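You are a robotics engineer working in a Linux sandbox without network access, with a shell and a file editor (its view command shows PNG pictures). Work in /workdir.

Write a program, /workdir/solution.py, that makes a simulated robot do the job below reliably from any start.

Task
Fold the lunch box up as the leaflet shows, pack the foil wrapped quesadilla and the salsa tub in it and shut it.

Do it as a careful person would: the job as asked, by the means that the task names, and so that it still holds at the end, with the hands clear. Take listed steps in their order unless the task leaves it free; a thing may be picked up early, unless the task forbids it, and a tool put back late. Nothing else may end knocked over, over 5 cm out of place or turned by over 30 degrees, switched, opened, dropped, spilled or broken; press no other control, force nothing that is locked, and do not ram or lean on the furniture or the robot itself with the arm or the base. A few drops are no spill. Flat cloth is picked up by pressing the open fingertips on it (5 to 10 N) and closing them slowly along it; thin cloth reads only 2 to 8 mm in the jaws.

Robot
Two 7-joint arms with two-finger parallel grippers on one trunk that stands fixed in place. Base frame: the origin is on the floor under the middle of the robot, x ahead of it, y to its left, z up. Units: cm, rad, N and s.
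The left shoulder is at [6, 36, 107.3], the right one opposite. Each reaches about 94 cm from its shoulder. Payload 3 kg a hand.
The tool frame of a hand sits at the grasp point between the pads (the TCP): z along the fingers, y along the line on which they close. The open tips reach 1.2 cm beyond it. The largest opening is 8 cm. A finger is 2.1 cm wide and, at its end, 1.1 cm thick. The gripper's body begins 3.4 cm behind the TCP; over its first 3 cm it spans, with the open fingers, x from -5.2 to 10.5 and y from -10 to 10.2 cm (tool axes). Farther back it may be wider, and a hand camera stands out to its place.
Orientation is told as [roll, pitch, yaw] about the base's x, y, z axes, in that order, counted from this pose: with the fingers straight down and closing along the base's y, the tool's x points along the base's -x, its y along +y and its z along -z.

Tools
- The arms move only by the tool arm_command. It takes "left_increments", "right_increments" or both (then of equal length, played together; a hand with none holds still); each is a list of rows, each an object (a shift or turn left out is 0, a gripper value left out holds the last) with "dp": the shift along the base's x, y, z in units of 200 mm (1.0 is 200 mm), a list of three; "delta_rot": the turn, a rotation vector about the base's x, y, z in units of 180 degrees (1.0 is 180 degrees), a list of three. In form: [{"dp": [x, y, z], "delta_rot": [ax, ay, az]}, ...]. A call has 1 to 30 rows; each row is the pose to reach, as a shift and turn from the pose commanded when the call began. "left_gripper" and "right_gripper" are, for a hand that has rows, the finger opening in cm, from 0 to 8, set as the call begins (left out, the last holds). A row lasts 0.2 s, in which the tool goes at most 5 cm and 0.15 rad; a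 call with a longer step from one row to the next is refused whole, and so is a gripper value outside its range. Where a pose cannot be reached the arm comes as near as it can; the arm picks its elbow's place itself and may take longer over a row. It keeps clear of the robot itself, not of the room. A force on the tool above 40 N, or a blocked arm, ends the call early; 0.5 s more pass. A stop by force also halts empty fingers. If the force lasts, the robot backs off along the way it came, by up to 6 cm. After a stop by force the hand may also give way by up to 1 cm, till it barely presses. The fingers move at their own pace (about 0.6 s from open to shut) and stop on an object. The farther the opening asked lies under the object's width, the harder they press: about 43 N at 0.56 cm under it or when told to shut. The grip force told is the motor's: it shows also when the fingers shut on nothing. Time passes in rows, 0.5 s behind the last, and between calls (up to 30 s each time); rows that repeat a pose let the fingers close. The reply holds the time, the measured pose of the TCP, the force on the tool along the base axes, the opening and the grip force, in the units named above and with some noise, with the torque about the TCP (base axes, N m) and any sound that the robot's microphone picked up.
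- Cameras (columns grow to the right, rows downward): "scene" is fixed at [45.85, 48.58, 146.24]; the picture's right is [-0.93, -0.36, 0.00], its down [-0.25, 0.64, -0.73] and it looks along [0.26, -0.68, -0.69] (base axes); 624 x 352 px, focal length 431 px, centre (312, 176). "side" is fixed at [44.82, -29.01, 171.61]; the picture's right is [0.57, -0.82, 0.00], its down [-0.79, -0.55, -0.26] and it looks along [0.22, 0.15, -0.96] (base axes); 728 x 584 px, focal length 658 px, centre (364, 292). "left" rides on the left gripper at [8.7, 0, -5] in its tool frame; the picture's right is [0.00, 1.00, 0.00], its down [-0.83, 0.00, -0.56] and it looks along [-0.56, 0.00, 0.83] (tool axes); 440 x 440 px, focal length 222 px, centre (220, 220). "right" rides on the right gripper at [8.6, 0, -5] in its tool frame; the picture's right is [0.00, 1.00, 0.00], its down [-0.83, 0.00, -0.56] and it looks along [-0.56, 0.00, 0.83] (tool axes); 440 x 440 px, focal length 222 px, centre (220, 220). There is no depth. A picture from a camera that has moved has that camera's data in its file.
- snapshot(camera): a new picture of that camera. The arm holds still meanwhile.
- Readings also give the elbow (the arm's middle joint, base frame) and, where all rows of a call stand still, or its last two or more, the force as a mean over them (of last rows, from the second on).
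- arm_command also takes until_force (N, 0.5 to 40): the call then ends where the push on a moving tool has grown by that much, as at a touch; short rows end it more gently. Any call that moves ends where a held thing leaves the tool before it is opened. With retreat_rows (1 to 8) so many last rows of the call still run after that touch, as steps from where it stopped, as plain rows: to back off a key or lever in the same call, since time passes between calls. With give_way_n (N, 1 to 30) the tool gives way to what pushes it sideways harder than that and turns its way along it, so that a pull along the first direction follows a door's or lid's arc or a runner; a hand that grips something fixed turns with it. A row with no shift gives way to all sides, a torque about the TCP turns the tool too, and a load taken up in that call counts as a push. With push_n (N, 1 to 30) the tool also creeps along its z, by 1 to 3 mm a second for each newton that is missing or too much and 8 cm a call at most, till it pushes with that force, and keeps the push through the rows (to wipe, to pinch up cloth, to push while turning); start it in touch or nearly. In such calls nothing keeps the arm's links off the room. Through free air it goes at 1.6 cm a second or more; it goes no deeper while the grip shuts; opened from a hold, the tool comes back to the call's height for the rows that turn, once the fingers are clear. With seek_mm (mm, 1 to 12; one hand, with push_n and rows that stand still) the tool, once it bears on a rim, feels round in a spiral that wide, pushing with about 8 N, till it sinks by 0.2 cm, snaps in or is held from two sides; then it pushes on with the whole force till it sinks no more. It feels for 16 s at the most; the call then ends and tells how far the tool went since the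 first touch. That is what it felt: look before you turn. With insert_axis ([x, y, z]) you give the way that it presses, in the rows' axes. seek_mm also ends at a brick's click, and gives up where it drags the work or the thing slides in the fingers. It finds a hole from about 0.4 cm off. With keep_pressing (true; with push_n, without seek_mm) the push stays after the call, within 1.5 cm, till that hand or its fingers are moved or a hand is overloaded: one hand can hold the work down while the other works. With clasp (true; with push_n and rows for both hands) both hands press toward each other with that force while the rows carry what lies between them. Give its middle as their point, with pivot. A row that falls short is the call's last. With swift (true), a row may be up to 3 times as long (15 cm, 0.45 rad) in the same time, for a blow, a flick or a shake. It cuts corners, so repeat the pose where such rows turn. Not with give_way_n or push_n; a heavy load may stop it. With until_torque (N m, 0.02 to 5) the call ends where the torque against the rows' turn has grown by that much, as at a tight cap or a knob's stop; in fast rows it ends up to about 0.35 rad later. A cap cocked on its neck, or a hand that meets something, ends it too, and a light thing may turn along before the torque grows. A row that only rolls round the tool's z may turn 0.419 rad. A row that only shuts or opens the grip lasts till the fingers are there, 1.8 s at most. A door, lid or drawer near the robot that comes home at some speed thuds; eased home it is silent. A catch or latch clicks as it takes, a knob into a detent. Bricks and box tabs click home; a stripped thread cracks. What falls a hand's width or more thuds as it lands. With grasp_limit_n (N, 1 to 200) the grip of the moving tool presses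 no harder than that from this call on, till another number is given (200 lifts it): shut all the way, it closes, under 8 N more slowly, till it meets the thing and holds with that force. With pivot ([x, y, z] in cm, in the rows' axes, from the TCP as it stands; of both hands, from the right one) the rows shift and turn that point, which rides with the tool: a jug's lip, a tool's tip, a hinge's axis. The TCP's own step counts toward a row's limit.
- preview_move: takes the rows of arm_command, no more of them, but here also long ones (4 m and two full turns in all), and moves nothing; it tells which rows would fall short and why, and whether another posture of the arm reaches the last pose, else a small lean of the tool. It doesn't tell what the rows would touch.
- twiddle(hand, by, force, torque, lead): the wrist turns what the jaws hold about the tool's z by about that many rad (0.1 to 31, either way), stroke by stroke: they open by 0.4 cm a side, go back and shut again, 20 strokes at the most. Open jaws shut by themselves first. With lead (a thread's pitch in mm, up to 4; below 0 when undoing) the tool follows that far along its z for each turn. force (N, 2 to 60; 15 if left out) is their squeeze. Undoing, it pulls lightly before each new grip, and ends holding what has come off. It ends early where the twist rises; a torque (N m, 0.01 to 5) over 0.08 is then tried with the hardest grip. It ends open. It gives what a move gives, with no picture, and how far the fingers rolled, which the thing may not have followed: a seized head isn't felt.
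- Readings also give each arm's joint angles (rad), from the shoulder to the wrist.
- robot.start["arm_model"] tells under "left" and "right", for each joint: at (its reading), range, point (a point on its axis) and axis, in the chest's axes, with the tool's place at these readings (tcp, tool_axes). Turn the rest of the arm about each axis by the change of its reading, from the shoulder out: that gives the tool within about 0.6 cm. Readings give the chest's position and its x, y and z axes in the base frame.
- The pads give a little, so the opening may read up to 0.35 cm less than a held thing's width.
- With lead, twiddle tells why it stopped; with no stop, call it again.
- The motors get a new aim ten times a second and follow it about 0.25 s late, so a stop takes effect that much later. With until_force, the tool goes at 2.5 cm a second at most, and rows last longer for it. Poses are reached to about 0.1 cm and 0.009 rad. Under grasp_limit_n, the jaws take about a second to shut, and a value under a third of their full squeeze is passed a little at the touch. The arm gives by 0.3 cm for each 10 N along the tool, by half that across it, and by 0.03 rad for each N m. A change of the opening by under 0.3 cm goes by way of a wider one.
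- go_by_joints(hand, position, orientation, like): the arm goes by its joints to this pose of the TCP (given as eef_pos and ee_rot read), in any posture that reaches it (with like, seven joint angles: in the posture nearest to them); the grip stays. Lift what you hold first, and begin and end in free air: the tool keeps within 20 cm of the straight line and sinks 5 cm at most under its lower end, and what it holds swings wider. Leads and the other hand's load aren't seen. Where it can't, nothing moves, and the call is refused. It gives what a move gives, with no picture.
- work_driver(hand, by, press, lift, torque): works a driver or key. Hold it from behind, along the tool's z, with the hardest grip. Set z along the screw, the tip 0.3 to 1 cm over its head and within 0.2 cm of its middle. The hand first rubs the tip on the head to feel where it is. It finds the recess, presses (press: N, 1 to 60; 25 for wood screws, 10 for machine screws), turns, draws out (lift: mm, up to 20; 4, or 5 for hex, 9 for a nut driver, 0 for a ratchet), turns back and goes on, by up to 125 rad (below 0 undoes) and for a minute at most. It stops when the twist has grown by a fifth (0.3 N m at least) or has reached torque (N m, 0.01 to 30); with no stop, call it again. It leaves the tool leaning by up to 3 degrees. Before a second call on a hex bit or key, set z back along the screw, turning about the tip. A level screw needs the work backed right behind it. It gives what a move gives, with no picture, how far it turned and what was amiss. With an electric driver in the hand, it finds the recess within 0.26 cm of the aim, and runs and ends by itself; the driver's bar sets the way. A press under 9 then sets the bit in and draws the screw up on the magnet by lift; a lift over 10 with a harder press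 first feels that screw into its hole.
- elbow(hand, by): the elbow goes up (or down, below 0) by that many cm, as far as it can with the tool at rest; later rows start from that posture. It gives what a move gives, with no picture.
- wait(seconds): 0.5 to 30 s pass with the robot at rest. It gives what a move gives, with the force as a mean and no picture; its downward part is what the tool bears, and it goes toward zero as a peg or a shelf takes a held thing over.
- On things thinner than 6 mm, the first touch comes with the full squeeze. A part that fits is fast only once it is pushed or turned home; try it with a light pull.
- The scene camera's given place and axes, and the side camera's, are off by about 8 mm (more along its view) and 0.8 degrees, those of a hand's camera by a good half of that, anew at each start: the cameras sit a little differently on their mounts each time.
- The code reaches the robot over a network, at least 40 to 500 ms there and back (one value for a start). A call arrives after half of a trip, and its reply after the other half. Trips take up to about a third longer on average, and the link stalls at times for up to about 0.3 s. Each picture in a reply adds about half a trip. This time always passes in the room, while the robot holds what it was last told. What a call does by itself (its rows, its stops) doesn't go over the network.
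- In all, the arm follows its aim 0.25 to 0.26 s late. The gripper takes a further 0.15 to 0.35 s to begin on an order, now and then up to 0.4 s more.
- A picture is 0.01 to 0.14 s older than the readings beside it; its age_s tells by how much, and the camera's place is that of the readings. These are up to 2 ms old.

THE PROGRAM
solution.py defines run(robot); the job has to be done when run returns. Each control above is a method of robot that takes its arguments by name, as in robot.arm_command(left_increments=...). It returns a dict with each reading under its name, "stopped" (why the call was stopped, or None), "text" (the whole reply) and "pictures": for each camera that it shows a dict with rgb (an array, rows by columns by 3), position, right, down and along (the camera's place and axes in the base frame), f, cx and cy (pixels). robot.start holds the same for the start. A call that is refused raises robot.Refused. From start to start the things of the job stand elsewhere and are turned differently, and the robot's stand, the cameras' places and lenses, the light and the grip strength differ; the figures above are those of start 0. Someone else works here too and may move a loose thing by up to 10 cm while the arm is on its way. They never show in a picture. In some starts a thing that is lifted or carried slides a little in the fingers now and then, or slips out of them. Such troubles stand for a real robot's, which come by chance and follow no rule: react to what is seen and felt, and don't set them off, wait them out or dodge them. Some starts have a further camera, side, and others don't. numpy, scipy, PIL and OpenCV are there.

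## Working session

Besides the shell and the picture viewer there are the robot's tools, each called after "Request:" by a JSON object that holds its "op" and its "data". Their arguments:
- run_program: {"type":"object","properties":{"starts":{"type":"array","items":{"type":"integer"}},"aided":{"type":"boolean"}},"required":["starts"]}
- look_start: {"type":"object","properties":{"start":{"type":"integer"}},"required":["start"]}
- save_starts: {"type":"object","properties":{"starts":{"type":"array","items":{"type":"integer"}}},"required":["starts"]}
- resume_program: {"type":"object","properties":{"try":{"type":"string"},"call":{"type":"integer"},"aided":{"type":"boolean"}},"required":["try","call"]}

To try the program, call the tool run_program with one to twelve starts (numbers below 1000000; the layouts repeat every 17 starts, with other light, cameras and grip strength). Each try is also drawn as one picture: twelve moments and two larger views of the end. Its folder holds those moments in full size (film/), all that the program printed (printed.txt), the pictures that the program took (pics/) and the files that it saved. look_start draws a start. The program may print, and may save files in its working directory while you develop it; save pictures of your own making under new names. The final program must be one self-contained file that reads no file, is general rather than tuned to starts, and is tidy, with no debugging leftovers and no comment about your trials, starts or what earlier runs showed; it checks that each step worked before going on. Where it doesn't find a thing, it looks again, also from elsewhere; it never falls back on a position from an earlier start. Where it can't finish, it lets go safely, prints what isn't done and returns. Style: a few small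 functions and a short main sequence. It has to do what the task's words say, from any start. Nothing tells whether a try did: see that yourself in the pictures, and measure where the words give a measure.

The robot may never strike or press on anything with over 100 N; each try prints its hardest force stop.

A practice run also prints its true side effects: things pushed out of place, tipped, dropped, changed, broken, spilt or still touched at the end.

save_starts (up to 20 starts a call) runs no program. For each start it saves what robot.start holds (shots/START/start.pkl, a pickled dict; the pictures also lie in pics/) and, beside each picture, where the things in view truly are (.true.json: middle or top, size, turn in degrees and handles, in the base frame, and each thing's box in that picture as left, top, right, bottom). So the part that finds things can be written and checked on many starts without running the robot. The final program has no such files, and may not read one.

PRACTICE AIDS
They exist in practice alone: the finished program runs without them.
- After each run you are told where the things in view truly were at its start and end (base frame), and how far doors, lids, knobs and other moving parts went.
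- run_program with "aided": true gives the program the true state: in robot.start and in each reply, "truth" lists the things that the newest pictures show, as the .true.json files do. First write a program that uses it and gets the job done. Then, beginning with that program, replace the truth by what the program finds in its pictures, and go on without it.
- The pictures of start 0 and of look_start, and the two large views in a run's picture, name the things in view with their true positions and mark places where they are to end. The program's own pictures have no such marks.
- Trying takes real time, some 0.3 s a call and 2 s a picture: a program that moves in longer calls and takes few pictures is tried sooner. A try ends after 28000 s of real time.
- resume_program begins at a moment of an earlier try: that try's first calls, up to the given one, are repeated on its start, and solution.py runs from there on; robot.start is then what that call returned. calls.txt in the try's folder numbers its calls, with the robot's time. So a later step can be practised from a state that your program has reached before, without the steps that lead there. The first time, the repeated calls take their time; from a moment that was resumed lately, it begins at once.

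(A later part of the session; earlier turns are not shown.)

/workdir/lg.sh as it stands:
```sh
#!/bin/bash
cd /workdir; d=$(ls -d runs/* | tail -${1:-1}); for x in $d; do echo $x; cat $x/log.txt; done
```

```bash
cd /workdir; cat dev/drag.py; echo -----; cat dev/s2.py; echo -----; cat dev/s3.py; echo -----; cat dev/s4.py; echo ----; cat dev/e13.py; echo ----; cat dev/e14.py; echo ----; cat dev/e17.py
```

```text
def wrap(a): return (a+180) % 360-180
PAIRS = [((-10.3, 7.5), (10.3, 7.5))]
def drag(g, B, T, P=7, gain=1.25):
    a = np.clip(wrap(T.yaw-B.yaw)*gain, -70, 70)
    az = lambda p: B.yaw+np.degrees(np.arctan2(p[0][1]-p[1][1], p[0][0]-p[1][0]))
    pair = min([p[::k] for p in PAIRS for k in (1, -1)], key=lambda p: abs(wrap(az(p)-90+a/2)))
    c = np.array([0, 4., 0]); c0 = B.o+B.R @ c; d = (T.o+T.R @ c-c0)*gain
    def at(f, w):
        Bf = Box(c0+d*f-rot(Z, B.yaw+a*f) @ c, B.yaw+a*f)
        return {h: Bf.pose((*p, w), hand(az(pair)-B.yaw+k)) for h, p, k in zip(('left', 'right'), pair, (0, 180))}
    g.move(**at(0, 6), grip=0); g.move(**at(0, 0.7), step=2)
    g.move(**{h: [g.cmd[h]]*5 for h in g.cmd}, push_n=P)
    w = {h: g.cmd[h][0][2]-at(0, 0)[h][0][2] for h in g.cmd}
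    g.move(**{h: [at(f, w[h])[h] for f in np.linspace(0, 1, 8)[1:]] for h in g.cmd}, step=1.0, soft=True); g.log(f'dragged {a:.0f} {d}')
    while g.meas('left')[0][2] < 78: g.move(**{h: [(g.cmd[h][0]+Z*d, g.cmd[h][1]) for d in (.2, .5, 1.5, 6)] for h in g.cmd}, soft=True)
def place(g, T):
    for i in range(6):
        B = truebox(g)
        if abs(wrap(T.yaw-B.yaw)) < 4 and np.linalg.norm(T.o-B.o) < 1.5: break
        drag(g, B, T)
-----
def pad_path(C, L, gap, steps):
    """steps: (flap angle, outward roll, overlap, bite)"""
    out = []
    for a, ro, o, bite in steps:
        r = L-bite
        if a < 90-ro: x, w = r*cosd(a)+.15*sind(a)-o*sind(ro), .15+r*sind(a)-.15*cosd(a)-o*cosd(ro)
        else: x, w = (r-o)*cosd(a)+.15*sind(a), .15+(r-o)*sind(a)-.15*cosd(a)
        out.append(C.pose(x, w, -ro, gap/2))
    return out
def wall_grip(B, u, fold, tilt=0., depth=2.2, cam=180, lean=None):
    lean = LEAN if lean is None else lean
    """closed fingers on the front wall; the floor may be tipped up about the back crease"""
    c = np.array([u, 5.27-10.54*cosd(tilt), .15+10.54*sind(tilt)]); a = fold+tilt
    return B.pose(c+(4.93-depth)*np.array([0, -cosd(a), sind(a)]), rot(X, 90-a) @ hand(cam, lean))
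def reseat(g, h, pose):
    g.move(**{h: [pose]*2}, grip=1.0); exact(g, h, pose); g.move(**{h: [pose]*2}, grip=0)
U0, LEAN, IN = -6.1, -8, -7
def front_up(g, ro=17, G=7, L=4.93):
    B = truebox(g); C = Crease(B, (U0, -5.27), (0, -1), 180); C.R0 = hand(180, LEAN); H = hand(0, -6)
    fly(g, 'left', C.pose(L+1.5, 4, -ro, G/2), IN, 6, G); fly(g, 'right', stand(B, 6, 5.8, 4, H), -7, 4, 8)
    exact(g, 'right', stand(B, 6, 5.8, 0.8, H))
    exact(g, 'left', pad_path(C, L, G, [(0, ro, 1.2, -1.5), (0, ro, 1.2, -.6), (0, ro, 1.2, .4)]), step=0.5)
    press(g, 'right', 26); g.log('held', B=B)
    B = B.moved(0, .5); C = Crease(B, (U0, -5.27), (0, -1), 180); C.R0 = hand(180, LEAN)
    g.move(left=pad_path(C, L, G, [(a, ro, np.interp(a, (25, 60), (1.2, 2.2)), np.interp(a, (0, 12, 40), (0, .2, .1))) for a in (3, 7, 12, 18, 25, 32, 39, 46, 53, 60, 67)]), step=1.0); g.log('up', B=B)
    for gap in (4.5, 2, 0):
        g.move(left=pad_path(C, L, max(gap, .3), [(69, ro, 2.2, 0)]), grip=gap)
    g.log('gripped', B=B); return B
def tip_floor(g, B):
    H = hand(270, 30)
    shift(g, 'right', Z*1.6, step=.5); g.move(right=[stand(B, 11.4, 12, 3, hand(0)), stand(B, 11.4, 12, 3, H), stand(B, 11.4, 7.8, 1.5, H)])
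    exact(g, 'right', stand(B, 11.4, 7.8, .8, H)); press(g, 'right', 14)
    g.move(left=[wall_grip(B, U0, 69-t, t) for t in range(0, 69, 4)], step=1.5); g.log('tipped', B=B)
    g.move(left=[wall_grip(B, U0, 69-t, t) for t in range(60, 19, -5)], step=1.5)
    shift(g, 'right', Z*1.6, step=.5); g.move(right=[stand(B, 11.4, 10, 8, H), stand(B, 11.4, 20, 14, H)])
    g.move(left=[wall_grip(B, U0, a, t) for a, t in ((65, 5), (80, 2.5), (88, 2))]); reseat(g, 'left', wall_grip(B, U0, 90)); g.log('seated', B=B)
    g.move(left=[wall_grip(B, U0, a) for a in (95, 100, 105, 110, 114, 118)], step=1.5); g.log('swung', B=B)
    g.move(left=[wall_grip(B, U0, a) for a in range(112, 71, -8)]); let_go(g, 'left')
def carry(g, h, d):
    p, R = g.cmd[h]; g.move(**{h: [(p+Z*.3, R), (p+d+Z*.3, R), (p+d, R)]}, step=2.5)
def let_go(g, h, up=6, gap=2.5):
    g.move(**{h: [g.cmd[h]]*2}, grip=gap); shift(g, h, -g.cmd[h][1][:, 2]*up)
def pin(g, h, B, P=20, inward=0):
    H = hand(180, -8)
    fly(g, h, stand(B, -17, 0, 4, H), inward, 7, 6); exact(g, h, stand(B, -17, 0, .8, H)); press(g, h, P)
def tip_arc(B, v0, k, u, steps, H):
    """closed fingertips over the crease at v0 whose flap lies toward k; steps: (angle, radius)"""
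    return [B.pose((u, v0+k*(r*cosd(a)+.15*sind(a)), .15+r*sind(a)-.15*cosd(a)), H, (-k*np.sign(H[1, 0]), 0, 1.2)) for a, r in steps]
def lid_over(g, B, u=3.5):
    H = hand(270, 20)
    def edge(a, o, back=0):
        return B.pose(np.array([u, 5.27+back+19.7*cosd(a), .15+19.7*sind(a)])+o*H[:, 2], H, (-np.sign(H[1, 0]), 0, 1.2))
    a0 = int(g.truth['lunch box back wall']['now'])
    o0 = min(4, 19.7*sind(a0)-1.5); ov = lambda a: np.interp(a, (a0, 70), (o0, 2))
    fly(g, 'right', edge(a0, -3, 1.5), 0, 5, 0); g.move(right=edge(a0, o0, 1.5))
    g.move(right=[edge(a, ov(a)) for a in range(a0, 56, 5)], step=2.5); g.log('lid 55', B=B)
    g.move(right=[edge(a, ov(a)) for a in range(60, 71, 5)], step=2.5); g.log('lid 70', B=B)
    rad = lambda a: np.interp(a, (75, 110, 140), (17.7, 16, 12))
    g.move(right=tip_arc(B, 5.27, 1, u, [(a, rad(a)) for a in range(75, 141, 5)], H), step=2.5); g.log('lid 140', B=B)
    g.move(right=tip_arc(B, 5.27, 1, u, [(146, 12)], H), step=.5); g.log('lid 147', B=B)
    g.move(right=tip_arc(B, 5.27, 1, u, [(a, rad(a)) for a in range(140, 64, -5)]+[(65, 23)], H), step=3); g.log('lid free', B=B)

def unpin(g, h): shift(g, h, Z*1.6, step=.5); shift(g, h, Z*9)
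def take_wall(g, h, B, lean, u=-5.3, inward=0):
    """B is mirrored so that this hand is on its left"""
    P = lambda a, d=2.2: wall_grip(B, u, a, depth=d, lean=lean)
    d = B.R @ [0, -1.2, 0]; Q = lambda depth: (P(88, depth)[0]+d, P(88)[1])
    fly(g, h, Q(-1), inward, 2, 6); g.move(**{h: Q(2.2)}, step=2)
    g.move(**{h: [P(88)]*2}, grip=3); g.move(**{h: [P(88)]*2}, grip=0); g.log('taken', B=B)
def to_work(g, T):
    B = truebox(g); fly(g, 'right', (np.array([50, -32, 98.]), rot(Z, -90) @ hand(0)), 6, 0); take_wall(g, 'left', B, -4, inward=-7)
    P = lambda b, z: (lambda p, R: (p+Z*z, R))(*wall_grip(b, -5.3, 88, lean=-4))
    g.move(left=[P(B, .4), P(T, .4)], step=2.5); g.move(left=P(T, 0), step=.3); let_go(g, 'left'); g.log('carried', B=T)
def ear_frame(s, wall, a):
    R = rot(X, s*wall); c = np.array([8, s*5.27, .15]); return c, R @ rot(-Y, a)
def ear_pose(B, s, wall, a, r, z, H, gap):
    c, R = ear_frame(s, wall, a); n = R[:, 2]; q = c+R @ [r, s*z, -.15]
    V = np.array([(x, 0 if gap else y*(1.1+.41*d), -d) for x in (-1, 1) for y in (-1, 1) for d in (0, 2)]) @ H.T
    return B.pose(q-n*(V @ n).max(), H, (0, -np.sign(H[:, 1] @ n)*gap/2, 1.2))
def ears(g, h, B, top=135, inward=0):
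    def back(a, G=7):
        H = hand(-np.interp(a, (0, 85), (0, 85)), -np.interp(a, (0, 60, 110), (29, 17, 5)), np.interp(a, (0, 60, 110), (5, 10, 18)))
        return ear_pose(B, 1, 72+10*cosd(a)*(a > 0), a, np.interp(a, (0, 40, 80, 100), (4.1, 3.6, 3.6, 3.9)), 2.2, H, G)
    p, R = back(-18); fly(g, h, (p+B.R @ [8, 0, 10], R), inward, 0, 7)
    g.move(**{h: [(p+B.R @ [5, 0, 3], R), (p+B.R @ [3, 0, 0], R), (p, R)]}, step=3); g.log('behind', B=B)
    g.move(**{h: [back(a) for a in range(-10, 51, 10)]}, step=1.2); g.log('back 50', B=B)
    g.move(**{h: [back(52, 7), back(54, 6), back(56, 4.5)]+[back(a, 4) for a in range(60, 91, 10)]}, step=1.2, grip=4); g.log('back 90', B=B)
    g.move(**{h: [back(a, 4) for a in range(100, top+1, 5)]}, step=1.2); g.log('back top', B=B)
    p, R = back(70, 4); g.move(**{h: [back(a, 4) for a in range(130, 69, -10)]+[(p+B.R @ [1, -1, 6], R)]}, step=2); g.log('back free', B=B)
    H = hand(270, 5, 20); front = lambda a: ear_pose(B, -1, 76+10*cosd(a)*(a > 0), a, 3.2, 2.0, H, 0)
    p, R = front(0); p = p+B.R @ [0, -1.2, 0]
    g.move(**{h: [(p+Z*6, R), (p, R)]+[front(a) for a in range(0, 51, 10)]}, grip=0, step=1.5); g.log('front 50', B=B)
    g.move(**{h: [front(a) for a in range(60, 91, 10)]}, step=1.2); g.log('front 90', B=B)
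    g.move(**{h: [front(a) for a in range(100, top+1, 5)]}, step=1.2); g.log('front top', B=B)
    p, R = front(70); g.move(**{h: [front(a) for a in range(130, 69, -10)]+[(p+Z*6, R)]}, step=2); g.log('front free', B=B)

def front_over(g, h, B, inward=-3):
    H = hand(270, -10); arc = lambda A: tip_arc(B, -5.27, -1, 6, [(a, np.interp(a, (60, 90), (3.4, 3.8))) for a in A], H)
    p, R = arc([60])[0]; p = p+B.R @ [0, -1.8, 0]; fly(g, h, (p, R), inward, 5, 0)
    g.move(**{h: arc(range(60, 133, 6))}, step=1.2); g.log('over', B=B)
    g.move(**{h: arc([141])}, step=.3); g.log('over more', B=B)
    g.move(**{h: arc(range(130, 69, -10))+[(p+B.R @ [3, 0, 5], R), (p+B.R @ [10, 0, 9], R)]}, step=2); g.log('over free', B=B)
-----
def against(B, q, n, H, gap=0., reach=1.5):
    """the finger on the -n side of the hand touches the plane through q from the n side"""
    k = -np.sign(H[:, 1] @ n) if gap else 0
    V = np.array([(x, y*(1.1+.41*d) if y*k >= 0 else 0, -d) for x in (-1, 1) for y in (-1, 1) for d in (0, reach)]) @ H.T
    return B.pose(q+n*(-V @ n).max(), H, (0, k*gap/2, 1.2))
HU, HL = -5.2, -27
def grip_at(B, fold=82, depth=2.2): return wall_grip(B, HU, fold, depth=depth, lean=HL)
def to_work(g, T):
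    B = truebox(g); fly(g, 'right', (np.array([50, -32, 98.]), rot(Z, -90) @ hand(0)), 6, 0)
    P = lambda b, a, d=2.2, z=0: (lambda p, R: (p+Z*z, R))(*wall_grip(b, HU, a, depth=d, lean=-4))
    fly(g, 'left', P(B, 76, -1), -7, 2, 6); g.move(left=P(B, 76), step=2)
    g.move(left=[P(B, 76)]*2, grip=3); g.move(left=[P(B, 76)]*2, grip=0); g.log('taken', B=B)
    g.move(left=[P(B, 80, z=.4), P(T, 82, z=.4)], step=2.5); g.move(left=P(T, 82), step=.3)
    g.move(left=[g.cmd['left']]*2, grip=.9); exact(g, 'left', grip_at(T)); g.move(left=[grip_at(T)]*2, grip=0); g.log('carried', B=T)
def hand_over(g, h, o, B, inward):
    """B is mirrored so that the new holder h is on its left"""
    fly(g, h, grip_at(B, depth=-1), inward, 3, 2.5); exact(g, h, grip_at(B), step=2); g.move(**{h: [grip_at(B)]*2}, grip=0); g.log('both', B=B)
    let_go(g, o); g.log('over', B=B)
def ear_at(s, wall, a, r, z):
    c, R = ear_frame(s, wall, a); return c+R @ [r, s*z, -.15], -R[:, 2]
def front_ear(g, h, B, inward, top=145):
    H = hand(-20, -22); at = lambda a: against(B, *ear_at(-1, 82, a, 3.3, 2.2), H, reach=2)
    p, R = at(0); fly(g, h, (p-B.R @ Y*1.2, R), inward, 5, 0)
    g.move(**{h: [at(a) for a in range(0, 91, 10)]}, step=1.5); g.log('front 90', B=B)
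    g.move(**{h: [at(a) for a in range(97, top+1, 6)]}, step=1.2); g.log('front top', B=B)
    p, R = at(70); g.move(**{h: [at(a) for a in range(130, 69, -10)]+[(p-R[:, 2]*6, R)]}, step=2); g.log('front free', B=B)
def back_pose(B, a, G):
    H = hand(-np.interp(a, (0, 85), (0, 85)), -np.interp(a, (0, 60, 110), (32, 17, 5)), np.interp(a, (0, 60, 110), (0, 12, 25)))
    p, R = against(B, *ear_at(1, 70+10*cosd(a)*(a > 0), a, np.interp(a, (0, 40, 80, 100), (4.2, 3.7, 3.6, 3.9)), 2.2), H, G, 2)
    p[2] = max(p[2], B.o[2]+.9+lowest(R, G)); return p, R
def back_ear(g, h, B, top=145):
    back = lambda a, G=2.5: back_pose(B, a, G)
    p, R = back(-22, 7); g.move(**{h: [(p+B.R @ [6, -3, 6], R), (p+B.R @ [5, .7, 3], R), (p+B.R @ [2.5, .7, 0], R), (p+B.R @ [0, .7, 0], R)]}, step=3, grip=7); g.log('behind', B=B)
    g.move(**{h: [back(a, 7) for a in range(-10, 51, 10)]}, step=1.2); g.log('back 50', B=B)
    g.move(**{h: [back(52, 7), back(54, 5.5), back(56, 3.5)]+[back(a) for a in range(60, 91, 10)]}, step=1.2, grip=2.5); g.log('back 90', B=B)
    g.move(**{h: [back(a) for a in range(97, top+1, 6)]}, step=1.2); g.log('back top', B=B)
    p, R = back(70); g.move(**{h: [back(a) for a in range(130, 69, -10)]+[(p+B.R @ [2, -1, 6], R)]}, step=2); g.log('back free', B=B)
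def side_up(g, h, o, B, inward):
    def grip(f):
        p, R = grip_at(B, 78); return p+Z*3.5*f, B.R @ rot(-Y, 8*f) @ B.R.T @ R
    g.move(**{o: [grip(0), grip(1)]}, step=1); g.log('lifted', B=B)
    H0 = hand(0, -28); v = -3
    edge = lambda u, z, over: B.pose(np.array([u, v, z])+over*H0[:, 2], H0, (-np.sign(H0[0, 0]), 0, 1.2))
    arc = lambda a, over: edge(8.33+10.75*cosd(a), .15+10.75*sind(a), over)
    fly(g, h, edge(21, 6.3, -2), inward, 3, 0); g.move(**{h: [edge(21, 6.3, 3.5), edge(19.7, 6.3, 3.5)]}, step=2)
    F = np.linspace(0, 1, 8)
    g.move(**{h: [edge(19.5-2.9*f**1.5, 6.3+.8*f, 3.3) for f in F], o: [grip(1-f) for f in F]}, step=.7); g.log('level', B=B)
    g.move(**{h: [arc(a, np.interp(a, (40, 70), (3.3, 2))) for a in range(45, 71, 5)]}, step=1.5); g.log('flap 70', B=B)
    out = lambda a: (np.array([8.33+9*cosd(a)+.15*sind(a), -1.5, .15+9*sind(a)-.15*cosd(a)]), np.array([sind(a), 0, -cosd(a)]))
    H = lambda f: hand(-90*f, -28*(1-f), 20*f); F = np.linspace(0, 1, 13)
    g.move(**{h: [against(B, *out(72+16*f), H(f)) for f in F]}); g.move(**{o: grip_at(B, 90)}, turn=.05); g.log('flap 88', B=B)
def roll_over(g, h, B):
    H = hand(270, 0, 20); v = -1.5
    at = lambda b, r, c: (np.array([c[0]-r*sind(b)+.15*cosd(b), v, c[1]+r*cosd(b)+.15*sind(b)]), np.array([cosd(b), 0, sind(b)]))
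    g.move(**{h: [against(B, *at(b, 3.9, (8.2, 5.5)), H) for b in range(0, 51, 10)]}, step=1); g.log('b 50', B=B)
    k = -np.sign(H[0, 1]); pad = lambda u, z, gap, ro=18: B.pose((u, 0, z), hand(270, 0, ro), (0, k*gap/2, 1.2))
    g.move(**{h: [pad(6.2, 7.6, G) for G in (0, 2, 4, 5.5)]+[pad(5.6, 6.8, 5.5, 12), pad(5.2, 5.8, 5.5, 7)]}, grip=5.5, step=1.2); g.log('b 85', B=B)
    g.move(**{h: pad(5, 4.4, 5.5, 6)}, step=.5); g.log('b 105', B=B)
    g.move(**{h: [pad(5, 4.4, 3.7, 6)]*2+[pad(5, 2.8, 3.7, 6)]}, grip=3.7, step=.5); g.log('b 135', B=B)
    g.move(**{h: [pad(6.2, 2.2, 2.4, 6)]*2}, grip=2.4, step=.5); g.log('b 155', B=B)
    g.move(**{h: [pad(7.62, 1.9, 1, 5)]*2}, grip=0, step=.5, grasp_limit_n=15); g.log('pinch', B=B)
    g.move(**{h: [pad(7.62, 1.3, 1, 5)]}, step=.2); g.log('down', B=B)
    g.move(**{h: [pad(7.62, .7, 1, 5)]}, step=.2); g.log('down', B=B)
    g.move(**{h: [g.cmd[h]]*3}, grip=0, grasp_limit_n=200); g.log('hard', B=B)
-----
H0 = hand(0, -28)
def flap_edge(B, a, over, v=-3., out=0.):
    return B.pose(np.array([8.33+10.75*cosd(a)+out, v, .15+10.75*sind(a)])+over*H0[:, 2], H0, (-np.sign(H0[0, 0]), 0, 1.2))
def flap_lift(g, h, o, B, inward, grip0):
    def grip(f):
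        p, R = grip0; return p+Z*4.3*f, B.R @ rot(-Y, 6*f) @ B.R.T @ R
    g.move(**{o: [grip(0), grip(1)]}, step=1); g.log('lifted', B=B)
    edge = lambda u, z, over: B.pose(np.array([u, -3, z])+over*H0[:, 2], H0, (-np.sign(H0[0, 0]), 0, 1.2))
    fly(g, h, edge(21, 6.3, -2), inward, 3, 0); g.move(**{h: [edge(21, 6.3, 3.5), edge(19.7, 6.3, 3.5)]}, step=2)
    F = np.linspace(0, 1, 8)
    g.move(**{h: [edge(19.5-2.9*f**1.5, 6.3+.8*f, 3.3) for f in F], o: [grip(1-f) for f in F]}, step=.7); g.log('level', B=B)
    g.move(**{h: [flap_edge(B, a, np.interp(a, (40, 70), (3.3, 2))) for a in range(45, 71, 5)]}, step=1.5); g.log('flap 70', B=B)
def flap_free(g, h, B):
    g.move(**{h: [flap_edge(B, a, 2.5) for a in range(60, 29, -10)]+[flap_edge(B, 28, 2.5, out=2), flap_edge(B, 28, -5, out=2)]}, step=2); g.log('flap free', B=B)
def flap_again(g, h, B, inward):
    fly(g, h, flap_edge(B, 28, -2, out=2.5), inward, 4, 0)
    g.move(**{h: [flap_edge(B, 28, 2.8, out=2.5)]+[flap_edge(B, a, np.interp(a, (40, 70), (2.8, 2))) for a in range(30, 71, 5)]}, step=1.5); g.log('flap 70', B=B)
def flap_stand(g, h, B):
    out = lambda a: (np.array([8.33+9*cosd(a)+.15*sind(a), -1.5, .15+9*sind(a)-.15*cosd(a)]), np.array([sind(a), 0, -cosd(a)]))
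    H = lambda f: hand(-90*f, -28*(1-f), 20*f); F = np.linspace(0, 1, 13)
    g.move(**{h: [against(B, *out(72+16*f), H(f)) for f in F]}); g.log('flap 88', B=B)
def presser(B, u, v, z): return B.pose((u, v, z), hand(180, 70), (-1.05, 0, 1.2))
def press_ears(g, h, B, inward=0):
    fly(g, h, presser(B, 9.5, 2.3, 9), inward, 4, 1); exact(g, h, presser(B, 8.1, 2.3, 5.4), step=2); g.log('above', B=B)
    g.move(**{h: [g.cmd[h]]*5}, push_n=4, insert_axis=DN); g.log('touch', B=B)
    z = g.cmd[h][0][2]-presser(B, 8.1, 0, 0)[0][2]
    g.move(**{h: [presser(B, 8.1-.3*f, 2.3*(1-f), z-.5*f-.7*f*f) for f in np.linspace(0, 1, 21)[1:]]}, push_n=5, insert_axis=DN); g.log('arc', B=B)
    g.move(**{h: [g.cmd[h]]*5}, push_n=16, insert_axis=DN, keep_pressing=True); g.log('pressed', B=B)
def hand_to(g, h, o, P, inward):
    fly(g, h, P(-1), inward, 3, 2.5); exact(g, h, P(2.2), step=2); g.move(**{h: [P(2.2)]*2}, grip=0); g.log('both')
    let_go(g, o)
----
def run(robot):
    g = Rig(robot)
    try:
        place(g, Box((32.2, -9), -90)); g.log('placed')
        B = front_up(g); tip_floor(g, B)
        B = truebox(g); pin(g, 'left', B, inward=-5); g.log('pinned', B=B)
        lid_over(g, B); unpin(g, 'left'); T = Box((50, -10), -90); to_work(g, T)
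        B = truebox(g); pin(g, 'left', B); g.log('pinned', B=B); ears(g, 'right', B, inward=6); unpin(g, 'left'); g.log('ears')
    except Halt: say([l for l in g.r['text'].split('\n') if 'lean' in l])
----
def run(robot):
    g = Rig(robot)
    try:
        unpin(g, 'left'); B = Box((50, -10), -90); to_work(g, B); M = B.side(-1)
        front_ear(g, 'right', B, 2); back_ear(g, 'right', B)
        hand_over(g, 'right', 'left', M, -1)
        front_ear(g, 'left', M, -10); back_ear(g, 'left', M); g.log('ears done')
        side_up(g, 'left', 'right', M, -10); roll_over(g, 'left', M)
    except Halt: say([l for l in g.r['text'].split('\n') if 'lean' in l])
----
def run(robot):
    g = Rig(robot)
    try:
        g.log('start'); B = Box((50, -10), -90); M = B.side(-1)
        flap_lift(g, 'right', 'left', B, 2, grip_at(B, 78)); g.move(left=grip_at(B, 72), turn=.07)
        flap_over(g, 'right', B); g.move(left=grip_at(B, 80), turn=.07)
        W = lambda a, d=2.2: wall_grip(M, -3.6, a, depth=d, lean=-2)
        hand_to(g, 'right', 'left', lambda d: W(80, d), -1)
        front_ear(g, 'left', M, -10); back_ear(g, 'left', M)
        g.move(right=W(90), turn=.05); g.log('ears done', B=M)
        clamp_walls(g, 'left', M, -4); let_go(g, 'right'); g.log('let go', B=B); B = truebox(g)
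        flap_up(g, 'right', B, 2); roll_over(g, 'right', B)
    except Halt: say([l for l in g.r['text'].split('\n') if 'lean' in l])
```

```bash
cd /workdir; ./lg.sh 3; ls runs/069_start14 runs/069_start14/pics runs/069_start14/film; cat dev/model.py; cat dev/common.py
```

```text
runs/067_start14
[0] start: l[52.34 -1.96 78.62] F[1.1 -0.4 13.8] g6.22 r[48.89 -18.25 77.06] F[0.0 -2.4 -0.6] g0.87 | BW=87 FW=92 LBE=54 LFE=77 RBE=90 RFE=90 RIW=110 ROW=90 RWT=70 @49.7,-10.3,-90
[2] closer: l[-8.29 2.56 4.58] F[1.6 -0.2 14.9] g5.88 r[7.84 -0.82 3.17] F[-1.8 0.2 -1.0] g1.49 | BW=90 FW=92 LBE=54 LFE=78 RBE=89 RFE=90 RIW=106 ROW=89 RWT=68 @49.7,-10.3,-90 tilt1
[3] closer: l[-8.37 2.53 4.35] F[0.2 -0.5 9.8] g5.47 | BW=88 FW=92 LBE=54 LFE=78 RBE=89 RFE=90 RIW=105 ROW=89 RWT=67 @49.5,-10.3,-89 tilt1
[4] low: l[-8.28 2.59 4.25] F[0.6 -1.6 14.8] g5.47 r[8.04 -1.07 2.36] F[-3.1 0.6 0.2] g1.23 e[0.02 -0.07 -0.14] 0.1d | BW=88 FW=92 LBE=54 LFE=79 RBE=90 RFE=90 RIW=113 ROW=90 RWT=65 @49.5,-10.3,-89
[5] down: r[8.02 -0.99 2.25] F[-1.0 0.0 2.1] g1.15 | BW=88 FW=92 LBE=54 LFE=79 RBE=90 RFE=90 RIW=113 ROW=90 RWT=65 @49.5,-10.3,-89
[6] down: r[8.01 -1.00 2.17] F[-1.0 -1.5 3.6] g1.15 | BW=88 FW=92 LBE=54 LFE=79 RBE=90 RFE=90 RIW=113 ROW=90 RWT=66 @49.5,-10.3,-89
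[7] down: r[7.99 -1.01 2.07] F[0.7 -4.3 9.5] g1.14 e[-0.03 -0.01 0.23] 0.0d | BW=88 FW=92 LBE=54 LFE=79 RBE=90 RFE=90 RIW=111 ROW=90 RWT=67 @49.5,-10.3,-89
[8] down: r[7.98 -1.01 2.02] F[0.8 -2.2 12.3] g1.14 e[-0.04 -0.01 0.40] 0.1d | BW=88 FW=92 LBE=54 LFE=79 RBE=90 RFE=90 RIW=109 ROW=90 RWT=69 @49.5,-10.3,-89
[9] down: r[8.00 -0.98 1.94] F[-1.0 -1.1 15.9] g1.15 e[-0.02 0.02 0.54] 0.1d | BW=88 FW=92 LBE=54 LFE=79 RBE=90 RFE=90 RIW=108 ROW=90 RWT=70 @49.5,-10.3,-89
[10] shut: l[-8.31 2.58 4.20] F[1.3 1.5 14.6] g5.43 e[0.06 0.05 -0.15] 0.2d r[8.02 -0.98 1.94] F[-2.1 -1.1 16.5] g0.87 e[-0.00 0.02 0.54] 0.5d | BW=88 FW=92 LBE=54 LFE=79 RBE=90 RFE=90 RIW=110 ROW=90 RWT=70 @49.5,-10.3,-89
[11] open: l[-8.32 2.58 4.20] F[0.0 0.9 14.1] g5.43 e[0.05 0.05 -0.15] 0.2d r[8.03 -0.96 2.14] F[-0.3 -1.4 5.7] g2.96 e[0.01 0.04 0.74] 0.6d | BW=88 FW=92 LBE=54 LFE=78 RBE=90 RFE=90 RIW=99 ROW=90 RWT=68 @49.5,-10.3,-89
[12] up: l[-8.41 2.64 4.15] F[-0.6 1.6 13.3] g5.45 e[-0.04 0.11 -0.20] 0.2d r[8.02 -1.04 3.41] F[-1.9 -0.7 -0.6] g2.95 | BW=87 FW=92 LBE=54 LFE=80 LOW=3 RBE=89 RFE=90 RIW=100 ROW=90 RWT=66 @49.5,-10.3,-89 tilt3
runs/068_start14
[0] start: l[52.34 -1.96 78.62] F[1.1 -0.4 13.8] g6.22 r[48.89 -18.25 77.06] F[0.0 -2.4 -0.6] g0.87 | BW=87 FW=92 LBE=54 LFE=77 RBE=90 RFE=90 RIW=110 ROW=90 RWT=70 @49.7,-10.3,-90
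[2] closer: l[-8.29 2.56 4.58] F[1.6 -0.2 14.9] g5.88 r[7.84 -0.82 3.17] F[-1.8 0.2 -1.0] g1.49 | BW=90 FW=92 LBE=54 LFE=78 RBE=89 RFE=90 RIW=106 ROW=89 RWT=68 @49.7,-10.3,-90 tilt1
    gf 0.9 
[3] low: l[-8.29 2.57 4.57] F[-0.0 -1.0 14.0] g5.88 r[7.98 -1.06 2.41] F[-1.3 -0.7 0.9] g1.49 | BW=90 FW=92 LBE=54 LFE=78 RBE=90 RFE=90 RIW=110 ROW=90 RWT=67 @49.7,-10.3,-90
[4] soft: l[-8.32 2.58 4.56] F[0.3 -0.1 13.9] g5.87 r[7.99 -1.01 2.39] F[0.5 -1.0 1.0] g0.90 | BW=90 FW=92 LBE=54 LFE=77 RBE=90 RFE=90 RIW=113 ROW=90 RWT=67 @49.7,-10.3,-90
    gf 24.3 
[5] down: r[8.00 -1.01 2.29] F[-0.0 -0.8 5.1] g0.90 | BW=90 FW=92 LBE=54 LFE=77 RBE=90 RFE=90 RIW=113 ROW=90 RWT=67 @49.7,-10.3,-90
    gf 23.1 
[6] down: r[8.00 -1.01 2.29] F[1.3 -3.0 13.7] g0.90 e[-0.00 -0.01 0.39] 0.3d | BW=90 FW=92 LBE=54 LFE=77 RBE=90 RFE=90 RIW=113 ROW=90 RWT=67 @49.7,-10.3,-90
    gf 23.4 
[7] down: r[8.00 -1.00 2.29] F[3.1 -6.5 21.7] g0.90 e[0.00 0.00 0.69] 0.3d | BW=90 FW=92 LBE=54 LFE=77 RBE=90 RFE=90 RIW=113 ROW=90 RWT=67 @49.7,-10.3,-90
    gf 24.1 
[8] down: r[7.99 -0.99 2.28] F[3.6 -5.3 30.0] g0.90 e[-0.01 0.01 0.98] 0.2d | BW=90 FW=92 LBE=54 LFE=77 RBE=90 RFE=90 RIW=113 ROW=90 RWT=67 @49.8,-10.3,-90
    gf 24.0 
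[9] down: r[8.00 -0.96 2.21] F[5.3 -8.1 33.4] g0.90 e[0.00 0.04 1.21] 0.4d | BW=90 FW=92 LBE=54 LFE=77 RBE=90 RFE=90 RIW=112 ROW=90 RWT=68 @49.8,-10.3,-90
    gf 23.9 
[10] shut: l[-8.32 2.58 4.54] F[0.1 2.5 14.1] g5.83 r[8.00 -0.95 2.20] F[4.6 -6.3 33.8] g0.90 e[0.00 0.05 1.20] 0.4d | BW=90 FW=92 LBE=54 LFE=77 RBE=90 RFE=90 RIW=112 ROW=90 RWT=68 @49.8,-10.3,-90
    gf 24.2 
[11] open: l[-8.30 2.62 4.53] F[0.6 0.7 14.5] g5.84 r[8.03 -0.92 2.19] F[0.9 -0.4 2.2] g2.97 e[0.03 0.08 1.19] 0.2d | BW=89 FW=92 LBE=54 LFE=78 RBE=90 RFE=90 RIW=102 ROW=90 RWT=68 @49.8,-10.3,-90
    gf 0.1 
[12] up: l[-8.36 2.62 4.48] F[-0.9 1.6 14.2] g5.85 r[7.96 -1.19 2.94] F[-1.6 0.4 0.7] g3.01 e[-0.04 -0.19 -0.06] 0.2d | BW=89 FW=92 LBE=54 LFE=78 LOW=2 RBE=89 RFE=90 RIW=100 ROW=90 RWT=65 @49.8,-10.3,-90 tilt2
    gf 0.7 
runs/069_start14
[0] start: l[52.34 -1.96 78.62] F[1.1 -0.4 13.8] g6.22 r[48.89 -18.25 77.06] F[0.0 -2.4 -0.6] g0.87 | BW=87 FW=92 LBE=54 LFE=77 RBE=90 RFE=90 RIW=110 ROW=90 RWT=70 @49.7,-10.3,-90
[2] closer: l[-8.25 2.56 4.60] F[1.9 1.3 14.6] g5.87 r[7.85 -0.83 3.17] F[-1.1 -0.2 -0.8] g3.99 | BW=90 FW=92 LBE=54 LFE=79 RBE=89 RFE=89 RIW=94 ROW=88 RWT=62 @49.7,-10.3,-90
    gf 0.2 
[3] low: l[-8.26 2.56 4.59] F[1.2 1.4 14.3] g5.86 r[8.04 -1.06 2.31] F[-0.9 0.7 1.3] g3.97 | BW=90 FW=92 LBE=54 LFE=78 RBE=89 RFE=89 RIW=101 ROW=88 RWT=60 @49.7,-10.3,-90
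[4] down: r[8.03 -1.05 2.16] F[-0.6 -2.2 9.5] g4.03 e[0.03 -0.05 0.21] 0.3d | BW=90 FW=92 LBE=54 LFE=78 RBE=89 RFE=89 RIW=100 ROW=88 RWT=62 @49.7,-10.3,-90
    gf 0.3 
[5] down: r[7.98 -1.03 2.04] F[-0.2 -2.3 14.9] g4.03 e[-0.02 -0.03 0.44] 0.3d | BW=90 FW=92 LBE=54 LFE=78 RBE=89 RFE=89 RIW=92 ROW=88 RWT=70 @49.7,-10.3,-90
    gf 0.0 
[6] down: r[7.94 -1.03 1.94] F[1.6 -3.2 20.4] g4.03 e[-0.06 -0.03 0.69] 0.3d | BW=90 FW=92 LBE=54 LFE=78 RBE=89 RFE=89 RIW=85 ROW=88 RWT=77 @49.7,-10.3,-90
    gf 0.2 
[7] gap 3: r[7.90 -1.03 1.88] F[-0.6 -3.8 20.3] g2.96 e[-0.10 -0.03 0.63] 0.2d | BW=90 FW=92 LBE=54 LFE=78 RBE=89 RFE=89 RIW=86 ROW=89 RWT=81 @49.7,-10.3,-90
    gf 0.6 
[8] gap 2.4: r[7.69 -1.02 1.91] F[-4.8 -3.1 19.2] g2.45 e[-0.31 -0.02 0.66] 0.6d | BW=90 FW=92 LBE=54 LFE=78 RBE=90 RFE=90 RIW=88 ROW=90 RWT=79 @49.7,-10.3,-90
    gf 2.8 
[9] gap 2: r[7.57 -0.94 1.90] F[-7.8 -2.4 18.7] g2.12 e[-0.43 0.06 0.65] 0.5d | BW=89 FW=92 LBE=54 LFE=78 RBE=90 RFE=90 RIW=91 ROW=90 RWT=76 @49.7,-10.3,-90
    gf 4.4 
[10] gap 1.6: r[7.56 -0.94 1.90] F[-7.2 1.3 16.7] g1.79 e[-0.44 0.06 0.65] 0.3d | BW=89 FW=92 LBE=54 LFE=78 RBE=90 RFE=90 RIW=95 ROW=90 RWT=74 @49.7,-10.3,-90
    gf 5.6 
[11] gap 1.25: r[7.72 -0.96 1.92] F[-4.2 1.4 19.6] g1.45 e[-0.28 0.04 0.67] 0.4d | BW=89 FW=92 LBE=54 LFE=78 RBE=90 RFE=90 RIW=102 ROW=90 RWT=72 @49.7,-10.3,-90
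    gf 10.8 
[12] gap 0.9: r[7.91 -0.92 1.91] F[-1.3 -3.9 19.6] g1.10 e[-0.09 0.08 0.66] 0.3d | BW=89 FW=92 LBE=54 LFE=77 RBE=90 RFE=90 RIW=107 ROW=90 RWT=71 @49.7,-10.3,-90
    gf 9.8 
[13] gap 0: r[7.98 -0.94 1.92] F[1.9 -3.3 16.6] g0.89 e[-0.02 0.06 0.67] 0.3d | BW=89 FW=92 LBE=54 LFE=78 RBE=90 RFE=90 RIW=110 ROW=90 RWT=70 @49.7,-10.3,-90
    gf 37.2 
[14] gap 1.1: r[7.90 -0.92 2.11] F[-0.5 0.4 4.6] g1.09 e[-0.10 0.08 0.86] 0.3d | BW=89 FW=92 LBE=54 LFE=77 RBE=90 RFE=90 RIW=108 ROW=90 RWT=70 @49.7,-10.3,-90
    gf 1.1 
[15] gap 3: r[7.92 -0.94 2.25] F[0.7 -0.3 1.0] g3.01 e[-0.08 0.06 1.00] 0.4d | BW=89 FW=92 LBE=54 LFE=77 RBE=89 RFE=89 RIW=98 ROW=89 RWT=70 @49.7,-10.3,-90
    gf 0.0 
[16] up: l[-8.43 2.64 4.46] F[-0.3 0.9 15.3] g5.82 e[-0.18 0.08 -0.14] 0.5d r[7.91 -1.07 3.10] F[-1.2 0.7 -0.6] g3.02 e[-0.09 -0.07 -0.15] 0.3d | BW=89 FW=92 LBE=54 LFE=78 LOW=2 RBE=89 RFE=89 RIW=97 ROW=89 RWT=68 @49.7,-10.3,-90 tilt2
    gf 0.9 
runs/069_start14:
calls.txt
film
film.png
log.txt
pics
printed.txt
solution.py

runs/069_start14/film:
00_256s.png
01_256s.png
02_256s.png
03_270s.png
04_270s.png
05_270s.png
06_270s.png
07_270s.png
08_270s.png
09_284s.png
10_284s.png
11_284s.png

runs/069_start14/pics:
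193_right.json
193_right.png
import numpy as np, cv2, itertools
from scipy.spatial import ConvexHull
from scipy.spatial.transform import Rotation as Rot
np.set_printoptions(precision=2, suppress=True, linewidth=200)
DOWN = np.diag([-1., 1., -1.]); X, Y, Z = np.eye(3)
def rot(axis, deg):
    a = np.asarray(axis, float); return Rot.from_rotvec(a/np.linalg.norm(a)*np.radians(deg)).as_matrix()
def hand(cam, lean=0., roll=0.): return rot(Z, cam+180) @ rot(Y, lean) @ rot(X, roll) @ DOWN
class Hull:
    def __init__(s, name, P, raw=None):
        s.name = name
        if raw: s.V, s.E, s.S, s.edges = raw; return
        P = np.asarray(P, float); h = ConvexHull(P); s.V = P
        s.E = np.unique(h.equations.round(5), axis=0)
        ed = {}
        for t, eq in zip(h.simplices, h.equations):
            for a, b in itertools.combinations(sorted(t), 2): ed.setdefault((a, b), []).append(eq[:3])
        s.edges = [k for k, n in ed.items() if n[0] @ n[1] < 0.9999]
        s.S = np.vstack([np.linspace(P[a], P[b], int(np.linalg.norm(P[a]-P[b])/0.25)+2) for a, b in s.edges])
    def at(s, p, R):
        n = s.E[:, :3] @ R.T
        return Hull(s.name, None, (s.V @ R.T+p, np.c_[n, s.E[:, 3]-n @ p], s.S @ R.T+p, s.edges))
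    def sd(s, P): return (P @ s.E[:, :3].T+s.E[:, 3]).max(1)
def dist(a, b):
    if (np.maximum(a.V.min(0)-b.V.max(0), b.V.min(0)-a.V.max(0))).max() > 4: return 4.
    return min(a.sd(b.S).min(), b.sd(a.S).min())
def cub(x, y, z): return list(itertools.product(x, y, z))
def cyl(r, z0, z1, n=12): return [(r*np.cos(a), r*np.sin(a), z) for a in np.arange(n)*2*np.pi/n for z in (z0, z1)]
FING = [Hull('f+' if k > 0 else 'f-', cub((-1., 1.), (0, k*1.1), (1.2,))+cub((-1.05, 1.05), (0, k*2.5), (-2.2, -3.4))) for k in (1, -1)]
cam = np.array(cub((-1.3, 1.3), (-1.4, 1.4), (-2.8, 0))) @ rot(Y, -34).T+[8.7, 0, -5]
BODY = [Hull('body', cub((-2, 2), (-9.6, 9.6), (-3.4,))+cub((-2.2, 2.2), (-10.2, 10.2), (-4.5, -10.9))+cub((-3.1, 3.1), (-2, 2), (-9.5, -11))),
        Hull('bbox', cub((-5.2, -2.8), (-1.8, 1.8), (-4.3, -8.2))), Hull('cam', cam),
        Hull('stalk', cub((3,), (-.5, .5), (-9, -10))+cub((9,), (-.5, .5), (-6.7, -7.7))), Hull('l7', cyl(4.5, -11, -27))]
def hand_hulls(p, R, gap=0):
    return [FING[0].at(p+R[:, 1]*gap/2, R), FING[1].at(p-R[:, 1]*gap/2, R)]+[h.at(p, R) for h in BODY]
def at_tip(q, R, T=(0, 0, 1.2), gap=0): return hand_hulls(np.asarray(q, float)-R @ np.asarray(T, float), R, gap)
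def slab(name, poly): return Hull(name, [(u, v, w) for u, v in poly for w in (0, .3)])
def rect(u0, u1, v0, v1): return [(u0, v0), (u1, v0), (u1, v1), (u0, v1)]
HZ = 0.15
PAN = {'floor': (None, None, None, rect(-8.2, 8.2, -5.15, 5.15)),
       'FW': ('floor', (0, -5.27), -X, rect(-7.9, 7.9, -10.2, -5.4)), 'BW': ('floor', (0, 5.27), X, rect(-7.9, 7.9, 5.4, 10.2)),
       'LID': ('BW', (0, 10.31), X, rect(-7.1, 7.1, 10.45, 20.35)),
       'TF': ('LID', (0, 20.48), X, [(-6.7, 20.6), (6.7, 20.6), (6.7, 23), (6, 24.3), (4.6, 24.95), (-4.6, 24.95), (-6, 24.3), (-6.7, 23)])}
for S, k in (('L', -1), ('R', 1)):
    m = lambda P: [(k*u, v) for u, v in P]; ax = -k*Y
    ear = [(8.15, 5.55), (12.5, 5.55), (12.87, 5.95), (12.87, 8.55), (10.4, 10.05), (8.15, 10.2)]
    PAN[S+'OW'] = ('floor', (k*8.33, 0), ax, m(rect(8.45, 13.3, -5.4, 5.4)))
    PAN[S+'WT'] = (S+'OW', (k*13.42, 0), ax, m(rect(13.45, 14.1, -5.05, 5.05)))
    PAN[S+'IW'] = (S+'WT', (k*14.12, 0), ax, m([(14.25, -5.05), (19.06, -4.7), (19.06, 4.7), (14.25, 5.05)]))
    PAN[S+'FE'] = ('FW', (k*8., 0), ax, m([(u, -v) for u, v in ear])); PAN[S+'BE'] = ('BW', (k*8., 0), ax, m(ear))
    PAN[S+'LW'] = ('LID', (k*7.2, 0), ax, m([(7.35, 10.6), (8.6, 11), (10, 12.7), (11.35, 15), (11.35, 18.5), (7.35, 19.8)]))
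SL = {n: slab(n, p[3]) for n, p in PAN.items()}
def frames(ang):
    F = {}
    for n, (par, piv, ax, _) in PAN.items():
        if par is None: F[n] = (np.zeros(3), np.eye(3)); continue
        c = np.array([*piv, HZ]); R = rot(ax, ang.get(n, 0)); p0, R0 = F[par]
        F[n] = (p0+R0 @ (c-R @ c), R0 @ R)
    return F
def card(**ang): return [SL[n].at(*f) for n, f in frames(ang).items()]
def on(n, u, v, w=0., **ang):
    p, R = frames(ang)[n]; return p+R @ np.array([u, v, w])
def clear(A, B, lim=0.6, skip=()):
    return {f'{a.name}/{b.name}': round(float(d), 2) for a in A for b in B if a.name != b.name+'x' and (a.name, b.name) not in skip and (d := dist(a, b)) < lim}
def low(A, lim=0.6): return {h.name: round(float(h.V[:, 2].min()), 2) for h in A if h.V[:, 2].min() < lim}
def draw(groups, name='/tmp/m.png', views=((0, 0), (90, 0), (0, 90)), s=11, c=(0, 2, 8), size=480):
    ims = []
    for az, el in views:
        Rv = (rot(Z, az) @ rot(X, -el)).T; im = np.full((size, size, 3), 255, np.uint8)
        pr = lambda P: np.stack([size/2+s*((P-c) @ Rv.T)[..., 0], size/2-s*((P-c) @ Rv.T)[..., 2]], -1).round().astype(int)
        for G, col in zip(groups, [(0, 0, 0), (0, 0, 220), (220, 0, 0), (0, 150, 0)]):
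            for h in G:
                q = pr(h.V)
                for a, b in h.edges: cv2.line(im, tuple(map(int, q[a])), tuple(map(int, q[b])), col, 1, cv2.LINE_AA)
        ims.append(im)
    if name: cv2.imwrite(name, np.hstack(ims))
    return np.hstack(ims)
import pickle,json,glob,numpy as np,cv2
from PIL import Image
def load(i): return pickle.load(open(f'/workdir/shots/{i}/start.pkl','rb'))
def truth(i):
    d={}
    for f in glob.glob(f'/workdir/shots/{i}/pics/*.true.json'):
        for t in json.load(open(f))['things']: d[t['name']]=t
    return d
def proj(p,P):
    d=np.asarray(P,float)-p['position']
    z=d@p['along']
    return np.stack([p['cx']+p['f']*(d@p['right'])/z,p['cy']+p['f']*(d@p['down'])/z],-1)
def ortho(p,x0,x1,y0,y1,s,z=74.0):
    # image: up = +x, left = +y
    xs=np.arange(x1,x0,-1/s); ys=np.arange(y1,y0,-1/s)
    X,Y=np.meshgrid(xs,ys,indexing='ij')
    uv=proj(p,np.stack([X,Y,np.full_like(X,z)],-1)).astype(np.float32)
    return cv2.remap(p['rgb'],uv[...,0]-.5,uv[...,1]-.5,cv2.INTER_LINEAR)
```

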